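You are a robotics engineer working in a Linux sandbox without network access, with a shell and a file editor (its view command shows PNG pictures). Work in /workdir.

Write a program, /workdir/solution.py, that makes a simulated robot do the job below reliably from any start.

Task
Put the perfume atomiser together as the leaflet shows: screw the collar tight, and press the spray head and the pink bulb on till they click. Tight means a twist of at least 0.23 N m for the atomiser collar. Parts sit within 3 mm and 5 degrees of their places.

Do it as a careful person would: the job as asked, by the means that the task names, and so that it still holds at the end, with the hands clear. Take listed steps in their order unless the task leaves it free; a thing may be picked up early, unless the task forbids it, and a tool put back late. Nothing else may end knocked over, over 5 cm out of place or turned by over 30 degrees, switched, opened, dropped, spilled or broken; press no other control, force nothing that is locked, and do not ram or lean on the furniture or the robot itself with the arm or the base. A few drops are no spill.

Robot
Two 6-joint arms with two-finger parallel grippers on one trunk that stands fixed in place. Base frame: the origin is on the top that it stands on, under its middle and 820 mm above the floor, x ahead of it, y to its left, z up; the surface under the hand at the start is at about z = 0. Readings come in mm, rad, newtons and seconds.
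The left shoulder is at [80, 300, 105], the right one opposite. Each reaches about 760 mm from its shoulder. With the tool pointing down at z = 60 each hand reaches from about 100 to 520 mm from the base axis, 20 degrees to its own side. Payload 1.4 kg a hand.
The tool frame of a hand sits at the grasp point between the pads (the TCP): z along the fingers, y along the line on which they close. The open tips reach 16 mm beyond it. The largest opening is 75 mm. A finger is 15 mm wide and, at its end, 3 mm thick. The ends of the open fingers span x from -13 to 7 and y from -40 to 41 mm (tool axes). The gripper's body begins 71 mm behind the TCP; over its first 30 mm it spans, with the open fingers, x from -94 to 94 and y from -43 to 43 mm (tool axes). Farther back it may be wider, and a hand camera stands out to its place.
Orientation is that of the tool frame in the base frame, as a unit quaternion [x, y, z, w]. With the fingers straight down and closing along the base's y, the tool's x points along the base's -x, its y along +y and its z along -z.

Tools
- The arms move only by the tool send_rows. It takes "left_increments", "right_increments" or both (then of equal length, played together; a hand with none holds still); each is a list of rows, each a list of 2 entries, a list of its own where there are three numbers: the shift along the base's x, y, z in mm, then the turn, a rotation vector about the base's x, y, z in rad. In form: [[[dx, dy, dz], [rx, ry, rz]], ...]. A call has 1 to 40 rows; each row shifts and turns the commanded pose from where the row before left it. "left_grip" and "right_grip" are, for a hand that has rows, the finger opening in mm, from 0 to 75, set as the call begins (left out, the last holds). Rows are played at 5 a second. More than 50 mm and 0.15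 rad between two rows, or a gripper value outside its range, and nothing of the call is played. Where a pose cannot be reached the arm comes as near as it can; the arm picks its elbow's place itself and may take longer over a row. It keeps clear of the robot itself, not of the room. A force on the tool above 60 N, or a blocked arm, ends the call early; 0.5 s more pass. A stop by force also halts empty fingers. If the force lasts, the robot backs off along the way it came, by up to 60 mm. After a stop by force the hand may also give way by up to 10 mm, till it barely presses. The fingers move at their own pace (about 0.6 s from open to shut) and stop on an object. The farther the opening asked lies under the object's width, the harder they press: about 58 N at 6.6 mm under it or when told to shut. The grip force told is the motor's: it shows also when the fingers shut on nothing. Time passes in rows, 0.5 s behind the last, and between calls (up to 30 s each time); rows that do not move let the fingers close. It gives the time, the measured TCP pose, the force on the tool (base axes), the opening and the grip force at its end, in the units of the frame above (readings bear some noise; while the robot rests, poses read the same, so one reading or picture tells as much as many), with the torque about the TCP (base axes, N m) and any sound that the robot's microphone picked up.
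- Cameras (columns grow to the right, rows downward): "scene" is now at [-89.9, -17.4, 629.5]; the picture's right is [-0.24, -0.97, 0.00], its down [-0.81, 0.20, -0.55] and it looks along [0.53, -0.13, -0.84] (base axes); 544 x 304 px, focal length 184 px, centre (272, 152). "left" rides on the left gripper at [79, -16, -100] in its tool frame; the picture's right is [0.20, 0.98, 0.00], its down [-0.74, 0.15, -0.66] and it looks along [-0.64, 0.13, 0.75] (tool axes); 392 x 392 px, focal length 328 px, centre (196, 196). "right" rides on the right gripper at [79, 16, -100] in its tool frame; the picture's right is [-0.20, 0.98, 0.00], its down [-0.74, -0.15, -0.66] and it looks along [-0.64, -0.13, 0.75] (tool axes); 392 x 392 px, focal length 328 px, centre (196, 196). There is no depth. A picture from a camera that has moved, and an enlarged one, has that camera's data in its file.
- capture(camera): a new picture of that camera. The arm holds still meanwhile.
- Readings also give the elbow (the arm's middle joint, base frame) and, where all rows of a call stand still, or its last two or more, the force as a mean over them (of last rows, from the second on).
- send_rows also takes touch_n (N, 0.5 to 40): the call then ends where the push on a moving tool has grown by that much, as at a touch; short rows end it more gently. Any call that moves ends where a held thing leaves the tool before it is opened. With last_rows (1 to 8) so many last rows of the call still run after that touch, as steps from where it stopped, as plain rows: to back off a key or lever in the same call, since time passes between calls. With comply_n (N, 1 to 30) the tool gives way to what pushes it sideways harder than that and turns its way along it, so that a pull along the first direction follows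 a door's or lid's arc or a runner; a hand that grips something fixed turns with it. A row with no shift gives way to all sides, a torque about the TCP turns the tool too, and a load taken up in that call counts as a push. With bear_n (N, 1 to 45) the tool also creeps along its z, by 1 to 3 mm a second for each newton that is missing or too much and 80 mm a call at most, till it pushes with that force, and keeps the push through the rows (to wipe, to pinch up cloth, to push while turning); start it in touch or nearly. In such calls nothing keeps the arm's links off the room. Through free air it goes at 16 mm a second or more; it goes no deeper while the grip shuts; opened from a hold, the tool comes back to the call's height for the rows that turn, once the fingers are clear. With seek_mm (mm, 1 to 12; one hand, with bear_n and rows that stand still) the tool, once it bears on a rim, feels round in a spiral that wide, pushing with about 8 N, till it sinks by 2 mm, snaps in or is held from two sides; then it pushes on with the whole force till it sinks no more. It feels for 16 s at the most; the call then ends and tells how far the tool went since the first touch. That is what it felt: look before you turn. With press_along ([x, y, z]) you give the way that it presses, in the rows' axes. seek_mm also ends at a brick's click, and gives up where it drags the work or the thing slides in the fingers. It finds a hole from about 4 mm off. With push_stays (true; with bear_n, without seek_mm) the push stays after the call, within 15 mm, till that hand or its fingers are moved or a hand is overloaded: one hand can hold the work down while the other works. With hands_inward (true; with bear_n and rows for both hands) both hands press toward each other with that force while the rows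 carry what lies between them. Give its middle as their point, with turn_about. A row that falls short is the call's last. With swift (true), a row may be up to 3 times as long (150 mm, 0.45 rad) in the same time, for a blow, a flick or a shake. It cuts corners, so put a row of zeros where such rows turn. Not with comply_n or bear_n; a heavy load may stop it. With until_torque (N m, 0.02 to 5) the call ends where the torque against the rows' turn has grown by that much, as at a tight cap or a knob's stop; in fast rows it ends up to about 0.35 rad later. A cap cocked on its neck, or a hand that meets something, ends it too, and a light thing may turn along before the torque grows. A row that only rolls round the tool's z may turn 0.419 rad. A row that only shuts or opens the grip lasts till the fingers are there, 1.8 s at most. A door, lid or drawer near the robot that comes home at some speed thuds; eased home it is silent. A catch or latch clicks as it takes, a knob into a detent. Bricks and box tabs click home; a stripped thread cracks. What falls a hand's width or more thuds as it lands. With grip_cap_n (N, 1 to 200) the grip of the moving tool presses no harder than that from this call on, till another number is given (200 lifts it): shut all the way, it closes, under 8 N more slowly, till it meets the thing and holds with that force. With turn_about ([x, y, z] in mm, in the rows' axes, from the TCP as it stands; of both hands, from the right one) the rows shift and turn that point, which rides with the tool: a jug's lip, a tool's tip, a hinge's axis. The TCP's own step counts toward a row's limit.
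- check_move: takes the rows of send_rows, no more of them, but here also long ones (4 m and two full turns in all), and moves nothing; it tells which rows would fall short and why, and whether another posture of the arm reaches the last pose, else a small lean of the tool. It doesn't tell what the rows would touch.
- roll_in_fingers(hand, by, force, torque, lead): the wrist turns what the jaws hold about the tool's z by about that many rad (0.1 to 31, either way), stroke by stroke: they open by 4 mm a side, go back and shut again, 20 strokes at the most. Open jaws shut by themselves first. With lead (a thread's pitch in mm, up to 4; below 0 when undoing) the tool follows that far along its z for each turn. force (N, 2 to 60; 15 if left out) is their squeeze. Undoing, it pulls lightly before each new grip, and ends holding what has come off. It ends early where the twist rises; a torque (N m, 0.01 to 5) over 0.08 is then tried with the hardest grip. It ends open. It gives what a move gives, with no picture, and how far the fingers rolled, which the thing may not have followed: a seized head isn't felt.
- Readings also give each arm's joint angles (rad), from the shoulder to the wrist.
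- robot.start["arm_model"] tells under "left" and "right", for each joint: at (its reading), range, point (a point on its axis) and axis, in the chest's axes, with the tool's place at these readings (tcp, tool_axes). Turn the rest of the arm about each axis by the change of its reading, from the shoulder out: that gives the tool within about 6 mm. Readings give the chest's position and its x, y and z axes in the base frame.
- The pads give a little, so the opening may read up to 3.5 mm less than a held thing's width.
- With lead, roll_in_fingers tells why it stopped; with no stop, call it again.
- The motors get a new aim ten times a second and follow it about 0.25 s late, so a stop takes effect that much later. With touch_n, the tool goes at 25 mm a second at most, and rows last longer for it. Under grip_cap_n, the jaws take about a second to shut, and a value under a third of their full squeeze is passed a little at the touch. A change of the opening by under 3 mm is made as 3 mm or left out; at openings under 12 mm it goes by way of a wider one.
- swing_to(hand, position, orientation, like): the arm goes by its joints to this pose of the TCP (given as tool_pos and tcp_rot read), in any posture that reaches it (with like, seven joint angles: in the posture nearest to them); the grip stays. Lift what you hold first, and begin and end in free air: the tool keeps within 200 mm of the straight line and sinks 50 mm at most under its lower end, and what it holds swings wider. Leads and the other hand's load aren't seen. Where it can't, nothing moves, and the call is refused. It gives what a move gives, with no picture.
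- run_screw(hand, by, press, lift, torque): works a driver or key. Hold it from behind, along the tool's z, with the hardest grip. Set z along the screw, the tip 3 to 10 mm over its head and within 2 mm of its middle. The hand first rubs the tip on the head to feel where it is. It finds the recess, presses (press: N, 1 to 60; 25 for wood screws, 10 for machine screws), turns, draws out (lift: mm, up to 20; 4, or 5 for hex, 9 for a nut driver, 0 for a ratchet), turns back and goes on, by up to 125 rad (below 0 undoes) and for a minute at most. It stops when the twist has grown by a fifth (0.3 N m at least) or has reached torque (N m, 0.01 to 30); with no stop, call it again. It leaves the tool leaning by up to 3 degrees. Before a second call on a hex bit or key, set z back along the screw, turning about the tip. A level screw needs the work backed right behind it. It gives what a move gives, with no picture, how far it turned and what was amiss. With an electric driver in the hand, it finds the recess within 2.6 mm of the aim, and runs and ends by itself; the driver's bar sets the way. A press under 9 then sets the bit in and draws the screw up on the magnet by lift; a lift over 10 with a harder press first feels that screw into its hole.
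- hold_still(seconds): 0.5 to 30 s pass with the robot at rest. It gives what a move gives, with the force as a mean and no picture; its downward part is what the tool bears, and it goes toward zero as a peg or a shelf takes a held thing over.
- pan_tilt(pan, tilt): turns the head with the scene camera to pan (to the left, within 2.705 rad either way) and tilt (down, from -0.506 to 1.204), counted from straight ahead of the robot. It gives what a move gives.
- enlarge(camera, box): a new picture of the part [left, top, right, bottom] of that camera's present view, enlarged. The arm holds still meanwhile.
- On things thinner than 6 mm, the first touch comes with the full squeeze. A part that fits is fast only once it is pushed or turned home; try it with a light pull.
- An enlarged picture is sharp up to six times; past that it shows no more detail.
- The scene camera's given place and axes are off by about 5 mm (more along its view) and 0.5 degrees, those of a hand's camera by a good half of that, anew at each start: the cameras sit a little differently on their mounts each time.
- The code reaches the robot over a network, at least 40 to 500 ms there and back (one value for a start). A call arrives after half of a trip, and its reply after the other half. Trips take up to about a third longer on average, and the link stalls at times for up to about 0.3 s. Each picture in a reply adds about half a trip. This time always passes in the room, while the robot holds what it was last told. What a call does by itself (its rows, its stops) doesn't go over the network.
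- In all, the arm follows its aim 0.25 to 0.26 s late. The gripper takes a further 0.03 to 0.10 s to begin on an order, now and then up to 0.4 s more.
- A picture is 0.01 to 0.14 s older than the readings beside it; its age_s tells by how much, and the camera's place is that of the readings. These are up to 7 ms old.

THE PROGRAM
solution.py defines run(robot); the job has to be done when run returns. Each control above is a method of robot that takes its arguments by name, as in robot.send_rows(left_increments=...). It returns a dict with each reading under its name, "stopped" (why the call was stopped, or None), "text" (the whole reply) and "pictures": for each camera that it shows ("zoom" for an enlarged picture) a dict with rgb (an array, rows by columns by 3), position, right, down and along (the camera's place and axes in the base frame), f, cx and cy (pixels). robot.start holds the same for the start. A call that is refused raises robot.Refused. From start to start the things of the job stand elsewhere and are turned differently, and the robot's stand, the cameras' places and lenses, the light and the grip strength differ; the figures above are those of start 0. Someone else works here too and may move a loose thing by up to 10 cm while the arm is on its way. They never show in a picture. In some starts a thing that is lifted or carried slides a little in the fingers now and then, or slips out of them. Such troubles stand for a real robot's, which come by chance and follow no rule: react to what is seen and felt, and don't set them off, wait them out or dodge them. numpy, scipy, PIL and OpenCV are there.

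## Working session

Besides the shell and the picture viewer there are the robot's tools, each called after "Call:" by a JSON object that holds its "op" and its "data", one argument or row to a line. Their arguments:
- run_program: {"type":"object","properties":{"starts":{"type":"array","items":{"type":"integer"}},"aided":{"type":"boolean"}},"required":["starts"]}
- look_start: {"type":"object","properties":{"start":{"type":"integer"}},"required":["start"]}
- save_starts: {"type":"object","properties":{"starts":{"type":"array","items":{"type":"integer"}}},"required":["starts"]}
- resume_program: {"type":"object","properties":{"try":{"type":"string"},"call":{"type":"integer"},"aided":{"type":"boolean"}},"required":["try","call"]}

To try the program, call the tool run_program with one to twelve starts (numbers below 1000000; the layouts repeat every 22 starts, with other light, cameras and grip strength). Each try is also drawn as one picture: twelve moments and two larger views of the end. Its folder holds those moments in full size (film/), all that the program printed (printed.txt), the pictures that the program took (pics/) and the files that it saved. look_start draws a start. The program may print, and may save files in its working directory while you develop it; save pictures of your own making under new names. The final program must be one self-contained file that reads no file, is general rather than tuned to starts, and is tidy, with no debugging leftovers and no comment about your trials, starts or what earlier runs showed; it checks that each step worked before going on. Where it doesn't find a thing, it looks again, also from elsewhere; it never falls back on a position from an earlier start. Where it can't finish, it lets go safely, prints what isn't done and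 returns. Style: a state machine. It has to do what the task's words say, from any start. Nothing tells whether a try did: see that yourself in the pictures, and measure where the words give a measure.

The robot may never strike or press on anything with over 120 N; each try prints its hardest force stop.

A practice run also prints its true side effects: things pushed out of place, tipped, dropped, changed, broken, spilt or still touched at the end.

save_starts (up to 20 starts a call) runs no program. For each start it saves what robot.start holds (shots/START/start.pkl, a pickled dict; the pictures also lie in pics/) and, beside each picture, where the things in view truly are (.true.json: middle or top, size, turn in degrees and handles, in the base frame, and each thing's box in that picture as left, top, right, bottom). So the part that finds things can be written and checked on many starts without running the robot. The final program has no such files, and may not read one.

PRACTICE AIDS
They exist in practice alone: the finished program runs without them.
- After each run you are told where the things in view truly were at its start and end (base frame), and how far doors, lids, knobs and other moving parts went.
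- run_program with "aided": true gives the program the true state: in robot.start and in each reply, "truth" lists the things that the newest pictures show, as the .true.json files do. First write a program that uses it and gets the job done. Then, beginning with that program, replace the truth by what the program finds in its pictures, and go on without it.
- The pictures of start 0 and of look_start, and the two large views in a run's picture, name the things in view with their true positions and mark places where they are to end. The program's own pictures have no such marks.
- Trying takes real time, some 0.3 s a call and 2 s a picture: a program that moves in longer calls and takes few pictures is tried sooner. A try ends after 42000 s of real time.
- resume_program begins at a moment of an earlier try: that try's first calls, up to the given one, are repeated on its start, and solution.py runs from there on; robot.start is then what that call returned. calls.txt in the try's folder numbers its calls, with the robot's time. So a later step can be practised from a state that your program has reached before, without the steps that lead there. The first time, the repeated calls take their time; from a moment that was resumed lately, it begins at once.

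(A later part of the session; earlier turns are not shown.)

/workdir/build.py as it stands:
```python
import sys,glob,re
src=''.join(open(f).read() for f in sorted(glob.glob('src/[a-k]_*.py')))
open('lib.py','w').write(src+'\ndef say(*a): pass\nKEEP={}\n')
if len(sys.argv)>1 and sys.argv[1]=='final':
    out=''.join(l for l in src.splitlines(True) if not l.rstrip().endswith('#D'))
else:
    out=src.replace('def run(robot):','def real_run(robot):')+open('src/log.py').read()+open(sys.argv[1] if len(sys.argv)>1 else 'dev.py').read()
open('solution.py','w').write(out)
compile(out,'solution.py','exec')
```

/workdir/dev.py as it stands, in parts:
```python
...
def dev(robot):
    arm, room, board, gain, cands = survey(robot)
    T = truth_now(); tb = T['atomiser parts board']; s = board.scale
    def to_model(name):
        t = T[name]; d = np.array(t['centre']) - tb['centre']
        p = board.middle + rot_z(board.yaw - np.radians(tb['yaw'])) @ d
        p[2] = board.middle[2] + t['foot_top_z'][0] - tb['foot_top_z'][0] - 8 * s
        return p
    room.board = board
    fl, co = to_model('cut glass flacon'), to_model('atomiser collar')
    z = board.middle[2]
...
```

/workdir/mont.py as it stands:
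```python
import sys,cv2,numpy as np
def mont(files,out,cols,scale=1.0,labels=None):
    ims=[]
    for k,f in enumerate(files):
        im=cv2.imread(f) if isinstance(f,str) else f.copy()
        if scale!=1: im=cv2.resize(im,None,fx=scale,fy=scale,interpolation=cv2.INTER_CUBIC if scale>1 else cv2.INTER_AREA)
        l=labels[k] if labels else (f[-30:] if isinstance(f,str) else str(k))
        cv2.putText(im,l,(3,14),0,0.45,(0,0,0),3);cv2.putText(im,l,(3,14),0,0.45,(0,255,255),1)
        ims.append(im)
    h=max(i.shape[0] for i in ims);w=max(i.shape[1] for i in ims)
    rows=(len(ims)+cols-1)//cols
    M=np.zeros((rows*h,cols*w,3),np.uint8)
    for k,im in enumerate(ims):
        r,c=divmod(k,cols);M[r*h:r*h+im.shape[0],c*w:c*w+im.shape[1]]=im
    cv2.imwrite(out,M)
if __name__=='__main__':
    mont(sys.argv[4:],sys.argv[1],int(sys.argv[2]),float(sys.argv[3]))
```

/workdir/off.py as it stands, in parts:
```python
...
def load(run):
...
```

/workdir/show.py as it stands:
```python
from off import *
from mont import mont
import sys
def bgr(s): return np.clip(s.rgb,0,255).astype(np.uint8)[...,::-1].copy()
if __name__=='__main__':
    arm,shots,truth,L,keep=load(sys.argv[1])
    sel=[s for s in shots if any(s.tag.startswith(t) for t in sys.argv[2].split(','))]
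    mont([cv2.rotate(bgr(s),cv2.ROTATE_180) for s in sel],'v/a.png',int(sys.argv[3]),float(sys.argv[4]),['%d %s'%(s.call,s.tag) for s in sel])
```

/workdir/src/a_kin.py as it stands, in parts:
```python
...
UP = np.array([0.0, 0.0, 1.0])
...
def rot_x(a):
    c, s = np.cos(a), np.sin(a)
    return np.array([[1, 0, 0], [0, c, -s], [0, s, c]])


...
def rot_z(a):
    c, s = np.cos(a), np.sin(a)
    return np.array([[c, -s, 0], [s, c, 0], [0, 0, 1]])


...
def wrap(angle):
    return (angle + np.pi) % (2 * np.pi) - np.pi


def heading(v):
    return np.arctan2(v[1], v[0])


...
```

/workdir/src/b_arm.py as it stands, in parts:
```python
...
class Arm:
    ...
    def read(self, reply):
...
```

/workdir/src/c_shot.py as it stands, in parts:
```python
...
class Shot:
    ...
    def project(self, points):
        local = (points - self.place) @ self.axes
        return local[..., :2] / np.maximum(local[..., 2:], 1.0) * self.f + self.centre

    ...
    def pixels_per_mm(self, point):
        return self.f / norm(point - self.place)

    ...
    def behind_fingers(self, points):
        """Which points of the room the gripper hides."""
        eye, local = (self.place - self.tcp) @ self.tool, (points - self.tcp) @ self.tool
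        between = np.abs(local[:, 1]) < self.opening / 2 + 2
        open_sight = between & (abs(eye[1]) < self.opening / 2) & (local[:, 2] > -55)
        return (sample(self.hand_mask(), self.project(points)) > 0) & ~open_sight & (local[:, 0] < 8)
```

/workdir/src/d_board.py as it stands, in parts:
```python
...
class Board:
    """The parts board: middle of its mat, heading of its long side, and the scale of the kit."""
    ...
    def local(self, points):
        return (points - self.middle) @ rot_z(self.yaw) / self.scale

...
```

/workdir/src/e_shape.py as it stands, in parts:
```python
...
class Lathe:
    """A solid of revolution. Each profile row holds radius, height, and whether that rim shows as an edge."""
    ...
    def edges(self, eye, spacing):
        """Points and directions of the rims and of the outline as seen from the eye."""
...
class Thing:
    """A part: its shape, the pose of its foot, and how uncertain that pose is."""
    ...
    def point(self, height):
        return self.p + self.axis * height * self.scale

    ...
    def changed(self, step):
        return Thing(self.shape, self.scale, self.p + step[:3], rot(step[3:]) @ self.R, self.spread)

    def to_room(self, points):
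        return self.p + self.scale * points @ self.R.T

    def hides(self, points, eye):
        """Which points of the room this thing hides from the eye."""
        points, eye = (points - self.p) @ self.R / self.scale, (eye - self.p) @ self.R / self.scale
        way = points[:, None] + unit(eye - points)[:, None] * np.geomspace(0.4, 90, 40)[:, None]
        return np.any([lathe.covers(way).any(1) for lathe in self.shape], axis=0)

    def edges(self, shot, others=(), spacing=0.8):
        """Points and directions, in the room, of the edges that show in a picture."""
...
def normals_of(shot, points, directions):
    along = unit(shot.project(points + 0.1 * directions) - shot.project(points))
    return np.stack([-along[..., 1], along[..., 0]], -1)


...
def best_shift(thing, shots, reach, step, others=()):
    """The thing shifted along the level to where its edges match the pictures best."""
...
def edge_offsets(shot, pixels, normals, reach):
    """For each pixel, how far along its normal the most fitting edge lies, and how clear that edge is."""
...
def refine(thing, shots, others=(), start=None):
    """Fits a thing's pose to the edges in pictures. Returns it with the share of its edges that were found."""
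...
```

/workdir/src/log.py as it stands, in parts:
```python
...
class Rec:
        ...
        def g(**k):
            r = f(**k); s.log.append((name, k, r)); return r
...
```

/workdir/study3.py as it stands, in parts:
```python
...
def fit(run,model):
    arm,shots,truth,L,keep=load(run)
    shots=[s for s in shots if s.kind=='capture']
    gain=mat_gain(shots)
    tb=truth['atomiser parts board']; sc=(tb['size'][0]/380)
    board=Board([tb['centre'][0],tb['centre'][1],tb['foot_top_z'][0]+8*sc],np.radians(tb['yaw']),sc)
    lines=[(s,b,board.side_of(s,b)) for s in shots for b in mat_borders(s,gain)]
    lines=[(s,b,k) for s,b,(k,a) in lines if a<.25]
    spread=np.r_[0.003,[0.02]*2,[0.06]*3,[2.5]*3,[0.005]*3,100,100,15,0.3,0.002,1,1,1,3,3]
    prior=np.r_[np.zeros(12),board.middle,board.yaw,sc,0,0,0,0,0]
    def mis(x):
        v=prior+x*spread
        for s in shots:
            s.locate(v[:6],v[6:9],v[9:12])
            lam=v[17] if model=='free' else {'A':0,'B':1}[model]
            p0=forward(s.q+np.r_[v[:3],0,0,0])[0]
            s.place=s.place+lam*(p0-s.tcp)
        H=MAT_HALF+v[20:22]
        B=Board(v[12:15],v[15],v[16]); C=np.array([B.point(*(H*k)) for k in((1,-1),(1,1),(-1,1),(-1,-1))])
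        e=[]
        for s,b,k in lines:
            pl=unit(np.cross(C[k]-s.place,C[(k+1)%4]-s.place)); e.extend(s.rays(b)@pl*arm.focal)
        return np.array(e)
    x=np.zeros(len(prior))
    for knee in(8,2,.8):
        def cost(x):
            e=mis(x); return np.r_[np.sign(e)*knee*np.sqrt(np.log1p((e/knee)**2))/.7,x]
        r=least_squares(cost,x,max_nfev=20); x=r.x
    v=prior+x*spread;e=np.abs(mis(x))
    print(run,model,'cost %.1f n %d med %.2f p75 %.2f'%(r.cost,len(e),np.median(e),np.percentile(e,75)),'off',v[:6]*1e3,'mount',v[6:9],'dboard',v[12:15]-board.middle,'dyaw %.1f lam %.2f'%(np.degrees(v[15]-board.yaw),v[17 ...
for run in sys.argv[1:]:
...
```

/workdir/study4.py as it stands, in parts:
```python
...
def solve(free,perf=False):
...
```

View /workdir/v/a.png

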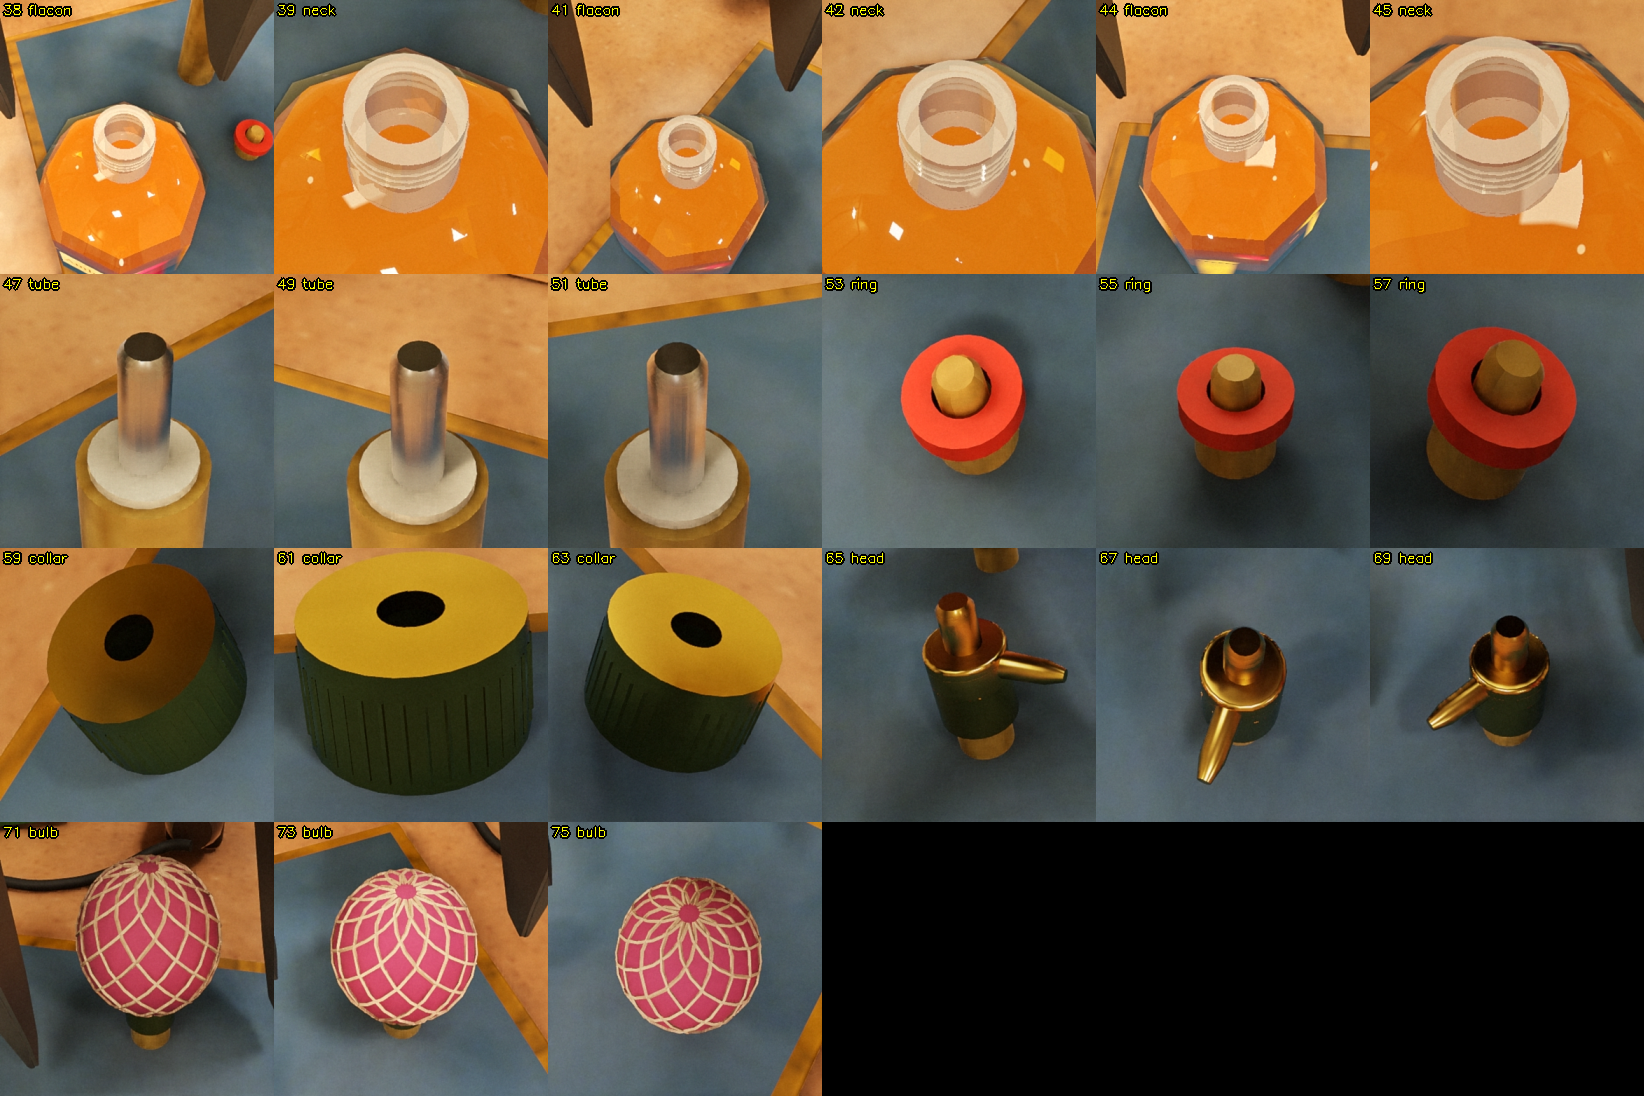

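```bash
cd /workdir && python3 build.py && cat > prof.py <<'E'
from off import *
from show import bgr
from mont import mont
import sys,copy
def noz(P): return Lathe([(P['nr'],7,0),(P['nr'],P['n1'],0),(P['nt'],P['n2'],1)],(0,0,P['nz']),rot_x(np.pi/2-P['na']))
M={
'neck':(dict(r=9.8,b=6.5,top=78.5,r0=9.0,z0=62.,zt=69.),lambda P:[Lathe([(P['r0'],P['z0'],1),(P['r0'],P['zt'],0),(P['r'],P['zt']+.3,0),(P['r'],P['top'],1)],holes=[(P['b'],P['top'])])]),
'tube':(dict(hr=10.5,h=62.5,fr=8.8,f=64.5,sr=3.7,s1=86.,tr=2.7,top=88.5),lambda P:[Lathe([(P['hr'],0,1),(P['hr'],P['h'],1)]),Lathe([(P['fr'],P['h'],1),(P['fr'],P['f'],1),(P['sr'],P['f']+.01,0),(P['sr'],P['s1'],0),(P['tr'],P['top'],1)])]),
'ring':(dict(pr=6.5,z0=10.,r=9.,z1=14.,ir=4.5,gr=3.7,g1=16.5,gt=2.7,g2=19.),lambda P:[Lathe([(P['pr'],0,1),(P['pr'],P['z0'],0)]),Lathe([(P['r'],P['z0'],1),(P['r'],P['z1'],1)],holes=[(P['ir'],P['z1'])]),Lathe([(P['gr'],P['z1'],0),(P['gr'],P['g1'],0),(P['gt'],P['g2'],1)])]),
'collar':(dict(r=15.8,h=18.7,ir=4.5),lambda P:[Lathe([(P['r'],0,1),(P['r'],P['h'],1)],holes=[(P['ir'],P['h'])])]),
'head':(dict(pr=6.,z0=10.,r=8.5,z1=29.,rr=8.9,sr=4.,s1=38.5,tr=2.9,top=41.,nr=2.8,n1=17.,nt=1.5,n2=22.,nz=24.,na=0.2),lambda P:[Lathe([(P['pr'],0,1),(P['pr'],P['z0'],0)]),Lathe([(P['r'],P['z0'],1),(P['r'],P['z1']-1.2,0),(P['rr'],P['z1']-1.1,0),(P['rr'],P['z1'],1),(P['sr'],P['z1']+.01,0),(P['sr'],P['s1'],0),(P['tr'],P['top'],1)]),noz(P)]),
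'bulb':(dict(pr=6.,z0=10.,fr=7.,r=19.,c=43.5,a=22.5,tr=2.7),lambda P:[Lathe([(P['pr'],0,1),(P['pr'],P['z0'],0)]),Lathe([(P['fr'],P['z0'],1),(P['fr'],22,0)]),Lathe([(P['r']*np.cos(t),P['c']+P['a']*np.sin(t),0) for t in np.linspace(-1.2,1.43,16)],holes=[(P['tr'],P['c']+P['a']*.993)])]),
}
POS=dict(tube=(-85,25),ring=(-85,-30),head=(80,-39),bulb=(148,-5))
def draw(s,things,others=(),rot180=True):
    im=cv2.resize(bgr(s),None,fx=2,fy=2,interpolation=cv2.INTER_CUBIC)
    for t in things:
        for x,y in s.project(t.edges(s,others,1.0)[0])*2-.5: cv2.circle(im,(int(x*8),int(y*8)),14,(0,255,0),-1,cv2.LINE_AA,3)
    return cv2.rotate(im,cv2.ROTATE_180) if rot180 else im
if __name__=='__main__':
  runs=['012_start1','012_start3','012_start5']; data=[load(r) for r in runs]
  for name in sys.argv[1:]:
    P,f=M[name]; keys=list(P); P0=dict(P); inst=[]
    for (arm,shots,truth,L,keep),run in zip(data,runs):
        c=keep['cal']; B=Board(*c[3:6]); S=[s for s in shots if s.tag==name]
        sc=truth['atomiser parts board']['size'][0]/380
        if name=='neck': 
            if run=='012_start3': continue
            p=keep['places']['flacon']
        elif name=='collar':
            if run=='012_start5': continue
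            p=keep['places']['collar']
        else: p=B.point(*POS[name])
        t=Thing(f(P),sc,p,rot_z(B.yaw),(3,3,2,1e-4,1e-4,.05 if name=='head' else 0))
        t1=best_shift(t,S,5,.5); t1,fr=refine(t,S,start=t1); inst.append([t1,S,np.zeros((len(S),3)),B,t])
    for it,reach in enumerate([1.,.8,.7,.6,.5,.4,.4,.3,.3,.3]):
        n=len(keys); N=n+sum(4+3*len(i[1]) for i in inst); Hs=np.zeros((N,N)); g=np.zeros(N)
        for k,key in enumerate(keys): w=1/(.1 if key=='na' else 1.)**2; Hs[k,k]+=w; g[k]-=w*(P[key]-P0[key])
        o=n; res=[]
        for t,S,dv,B,t0 in inst:
            t.shape=f(P); Hs[o:o+4,o:o+4]+=np.diag([.01,.01,1/.7**2,100]); g[o+2]-=(t.p[2]-t0.p[2])/.7**2
            for j,s in enumerate(S):
                tt=t.changed(np.r_[dv[j],0,0,0]); eye=(s.place-tt.p)@tt.R/tt.scale
                def raw(Q): 
                    e=[l.edges(eye,.6) for l in f(Q)]; return tt.to_room(np.vstack([a for a,_ in e])),np.vstack([b for _,b in e])@tt.R.T
                pts,dr=raw(P); px=s.project(pts); ok=(px.min(1)>3)&((s.size-px).min(1)>3)&~s.behind_fingers(pts)&~tt.hides(pts,s.place)
                nr=normals_of(s,pts,dr); z=s.pixels_per_mm(tt.p); off,cl=edge_offsets(s,px,nr,reach*z)
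                J=np.zeros((len(pts),N))
                for k,key in enumerate(keys):
                    for h in(1e-4,-1e-4):
                        q,_=raw({**P,key:P[key]+h})
                        if len(q)==len(pts): J[:,k]=((s.project(q)-px)*nr).sum(1)/h; break
                for k,m in enumerate([e+0*pts for e in np.eye(3)]+[np.cross(UP,pts-tt.p)]):
                    J[:,o+k]=((s.project(pts+1e-3*m)-px)*nr).sum(1)/1e-3
                    if k<3: J[:,o+4+3*j+k]=J[:,o+k]; Hs[o+4+3*j+k,o+4+3*j+k]+=1/.4**2; g[o+4+3*j+k]-=dv[j,k]/.4**2
                no=.4+.2*reach*z; w=ok*cl/(1+(off/no)**2)/no**2*.3
                Hs+=J.T@(J*w[:,None]); g+=J.T@(off*w); res.append(np.mean(((cl>.3)&(np.abs(off)<.2*z))[ok]))
            o+=4+3*len(S)
        st=np.linalg.solve(Hs,g)
        for k,key in enumerate(keys): P[key]+=st[k]
        o=n
        for i in inst:
            i[0]=i[0].changed(np.r_[st[o:o+3],0,0,st[o+3]]); i[2]+=st[o+4:o+4+3*len(i[1])].reshape(-1,3); o+=4+3*len(i[1])
    print(name,' '.join('%s=%.2f'%kv for kv in P.items()),'found',np.array(res))
    ims=[]
    for t,S,dv,B,t0 in inst:
        t.shape=f(P); print('   local',B.local(t.p),'yaw %.1f'%np.degrees(wrap(heading(t.R[:,0])-B.yaw)),'dv',dv.ravel())
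        ims+=[draw(s,[t.changed(np.r_[d,0,0,0])]) for s,d in zip(S,dv)][:2]
    mont(ims,f'v/{name}.png',6,.45,['']*9)
E
python3 prof.py neck tube ring collar head bulb; python3 mont.py v/a.png 1 0.8 v/{neck,tube,ring,collar,head,bulb}.png
```

```text
neck r=9.51 b=6.10 top=78.60 r0=9.36 z0=61.94 zt=69.00 found [0.54 0.68 0.74 0.55 0.73 0.82]
   local [-157.09  -38.77    1.72] yaw -0.0 dv [-0.08  0.6   0.7  -0.45 -0.2   0.18  0.53 -0.4  -0.29]
   local [ -8.54 -16.61  -2.56] yaw 0.0 dv [-0.1  -0.81 -0.32  0.48  0.4  -0.75 -0.37  0.42  0.45]
tube hr=10.92 h=62.65 fr=8.95 f=64.65 sr=3.96 s1=85.38 tr=2.89 top=88.70 found [0.89 0.81 0.92 0.95 0.8  0.77 0.94 0.42 0.25]
   local [-83.94  24.04   1.41] yaw 0.0 dv [ 0.06  0.28  0.64 -0.39 -0.04 -0.1   0.32 -0.24 -0.08]
   local [-83.5   24.53   0.03] yaw 0.0 dv [-0.34  0.43  0.28 -0.31 -0.11 -0.25  0.65 -0.33 -0.02]
   local [-85.3   27.02  -1.7 ] yaw 0.0 dv [ 0.12 -0.85 -0.77  0.26  0.36  0.13 -0.38  0.5   0.12]
ring pr=6.60 z0=10.03 r=9.02 z1=14.05 ir=4.51 gr=3.84 g1=16.58 gt=2.80 g2=19.05 found [0.99 0.97 0.98 0.96 0.93 0.97 0.94 0.94 0.95]
   local [-84.33 -30.53   2.38] yaw -0.0 dv [ 0.05 -0.02  0.61 -0.23 -0.22 -0.16  0.18  0.24  0.33]
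   local [-83.63 -30.48   0.77] yaw 0.0 dv [-0.2   0.07  0.03 -0.44 -0.04 -0.02  0.64 -0.03  0.23]
   local [-85.9  -28.63  -1.49] yaw -0.0 dv [-0.1  -0.69 -0.04  0.57  0.19  0.09 -0.47  0.51 -0.51]
collar r=16.08 h=19.10 ir=4.72 found [0.2  0.92 0.96 0.95 0.95 0.9 ]
   local [41.28 67.89  0.88] yaw 0.0 dv [ 0.23 -0.19  0.13 -0.12 -0.1   0.26 -0.11  0.28 -0.08]
   local [ 34.88 -74.15   0.34] yaw -0.0 dv [ 0.15 -0.1   0.01 -0.17 -0.08  0.12  0.02  0.18 -0.05]
head pr=5.81 z0=9.98 r=8.56 z1=29.09 rr=8.75 sr=3.90 s1=38.97 tr=2.91 top=41.17 nr=2.47 n1=17.31 nt=0.91 n2=22.04 nz=23.55 na=0.25 found [0.11 0.37 0.18 0.28 0.16 0.19 0.37 0.14 0.12]
   local [ 81.02 -33.97   0.06] yaw -1.5 dv [-0.41 -0.21 -0.15  0.16  0.12  0.12  0.25  0.09  0.06]
   local [ 79.15 -34.19   0.36] yaw 2.4 dv [ 0.04  0.26 -0.09  0.08 -0.03  0.06 -0.12 -0.23  0.14]
   local [ 79.59 -34.81  -0.38] yaw 0.7 dv [ 0.05  0.06 -0.1   0.03 -0.06 -0.02 -0.08 -0.    0.01]
bulb pr=6.68 z0=9.86 fr=7.98 r=19.08 c=42.41 a=22.27 tr=2.42 found [0.6  0.49 0.57 0.65 0.54 0.41 0.44 0.81 0.59]
   local [148.67  -4.73   1.06] yaw 0.0 dv [ 0.18 -0.82 -0.    0.02  0.34  0.05 -0.2   0.48  0.3 ]
   local [148.6   -4.21   0.75] yaw 0.0 dv [ 0.01  0.33  0.19 -0.22 -0.19  0.16  0.21 -0.14 -0.11]
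   local [147.98  -3.78  -0.2 ] yaw -0.0 dv [ 0.21 -0.2  -0.24 -0.57 -0.2   0.52  0.36  0.4  -0.34]
```

View /workdir/v/a.png

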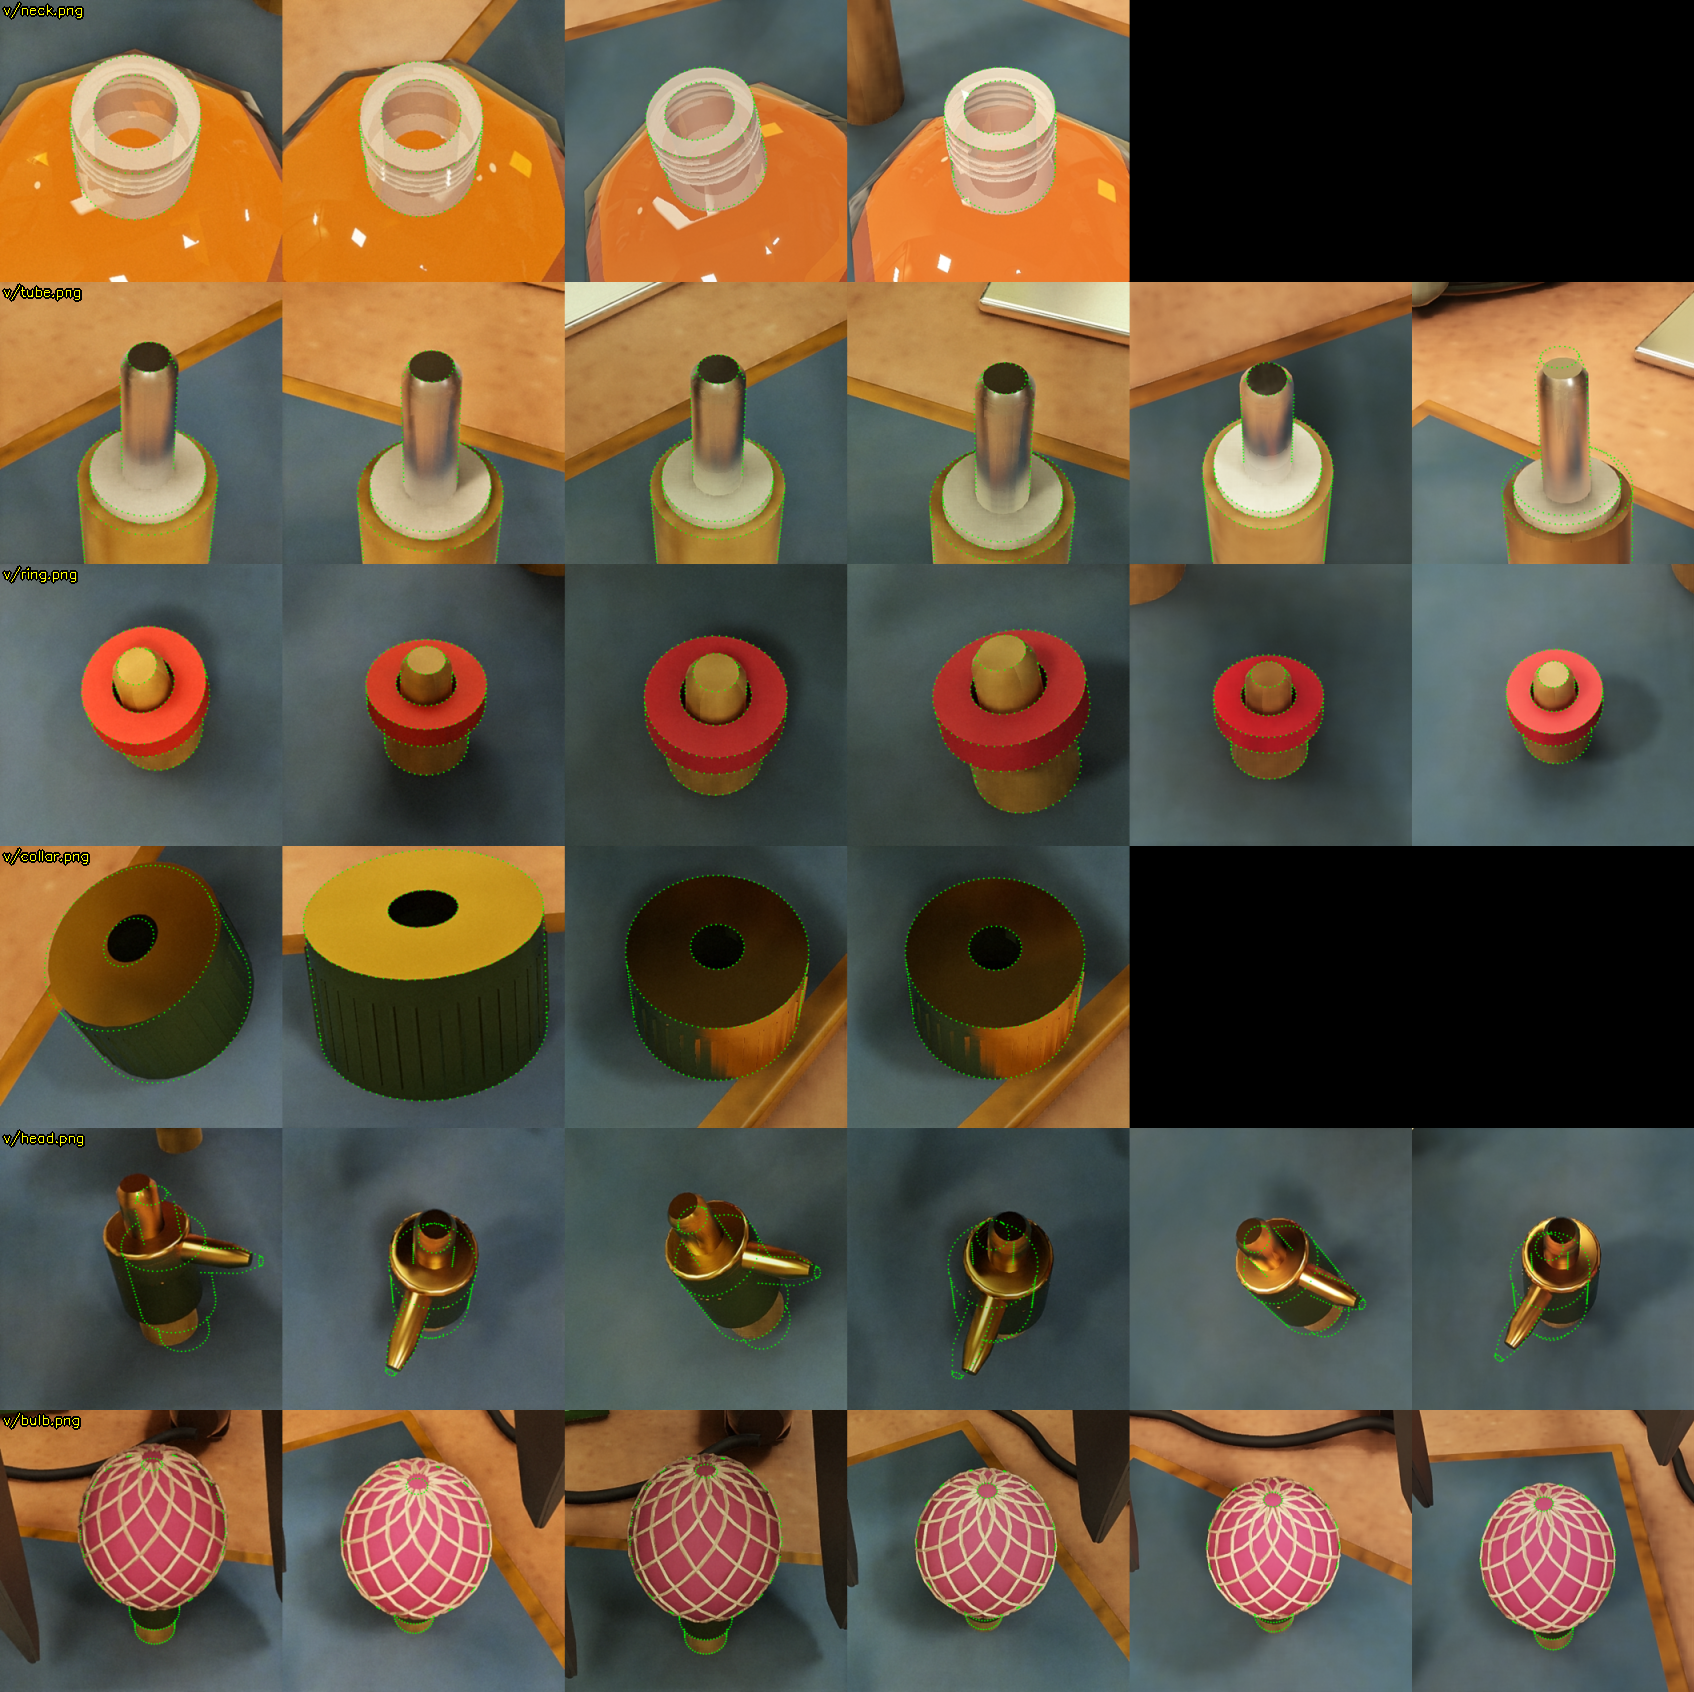

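```bash
cd /workdir && python3 - <<'E'
s=open('prof.py').read()
s=s.replace("head=(80,-39)","head=(80,-32.5)")
s=s.replace("inst.append([t1,S,np.zeros((len(S),3)),B,t])","inst.append([t1,S,np.array([best_shift(t1,[s],3,.3).p-t1.p for s in S]),B,t])")
s=s.replace("+=1/.4**2; g[o+4+3*j+k]-=dv[j,k]/.4**2","+=1/.8**2; g[o+4+3*j+k]-=dv[j,k]/.8**2")
s=s.replace("nt=1.5,n2=22.,nz=24.,na=0.2","nt=1.5,n2=21.5,nz=24.,na=0.25").replace("n1=17.","n1=16.")
s=s.replace("Lathe([(P['r0'],P['z0'],1),(P['r0'],P['zt'],0),(P['r'],P['zt']+.3,0),(P['r'],P['top'],1)]","Lathe([(P['r'],P['z0'],1),(P['r'],P['top'],1)]")
s=s.replace("mont(ims,f'v/{name}.png',6,.45","mont(ims,f'v/{name}.png',3,.7")
open('prof.py','w').write(s)
E
python3 prof.py neck tube ring collar head bulb | grep -v local;python3 prof.py head | cut -c1-60
```

```text
neck r=9.37 b=6.07 top=78.85 r0=9.00 z0=61.77 zt=69.00 found [0.86 0.86 0.87 0.86 0.85 0.82]
tube hr=10.92 h=62.49 fr=8.95 f=64.49 sr=3.96 s1=85.33 tr=2.90 top=88.51 found [0.89 0.8  0.92 0.95 0.81 0.76 0.92 0.76 0.71]
ring pr=6.62 z0=10.03 r=9.03 z1=14.05 ir=4.52 gr=3.85 g1=16.39 gt=2.80 g2=19.06 found [0.98 0.97 0.98 0.96 0.95 0.97 0.94 0.94 0.95]
collar r=16.09 h=19.13 ir=4.72 found [0.89 0.93 0.95 0.95 0.94 0.89]
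head pr=6.65 z0=9.80 r=8.92 z1=29.21 rr=8.85 sr=4.01 s1=38.96 tr=2.93 top=41.17 nr=2.48 n1=15.43 nt=1.29 n2=21.20 nz=25.62 na=0.08 found [0.68 0.72 0.81 0.85 0.8  0.78 0.84 0.77 0.66]
bulb pr=6.76 z0=9.82 fr=8.07 r=19.20 c=42.31 a=22.32 tr=2.45 found [0.64 0.53 0.68 0.56 0.59 0.72 0.56 0.8  0.67]
head pr=6.65 z0=9.80 r=8.92 z1=29.21 rr=8.85 sr=4.01 s1=38.9
   local [ 80.37 -31.58   1.45] yaw -0.5 dv [ 0.22 -0.3   1.
   local [ 81.23 -31.43   0.66] yaw -0.1 dv [ 0.13  0.33  0.
   local [ 79.63 -30.29  -1.26] yaw 0.3 dv [-0.82 -0.79 -0.4
```

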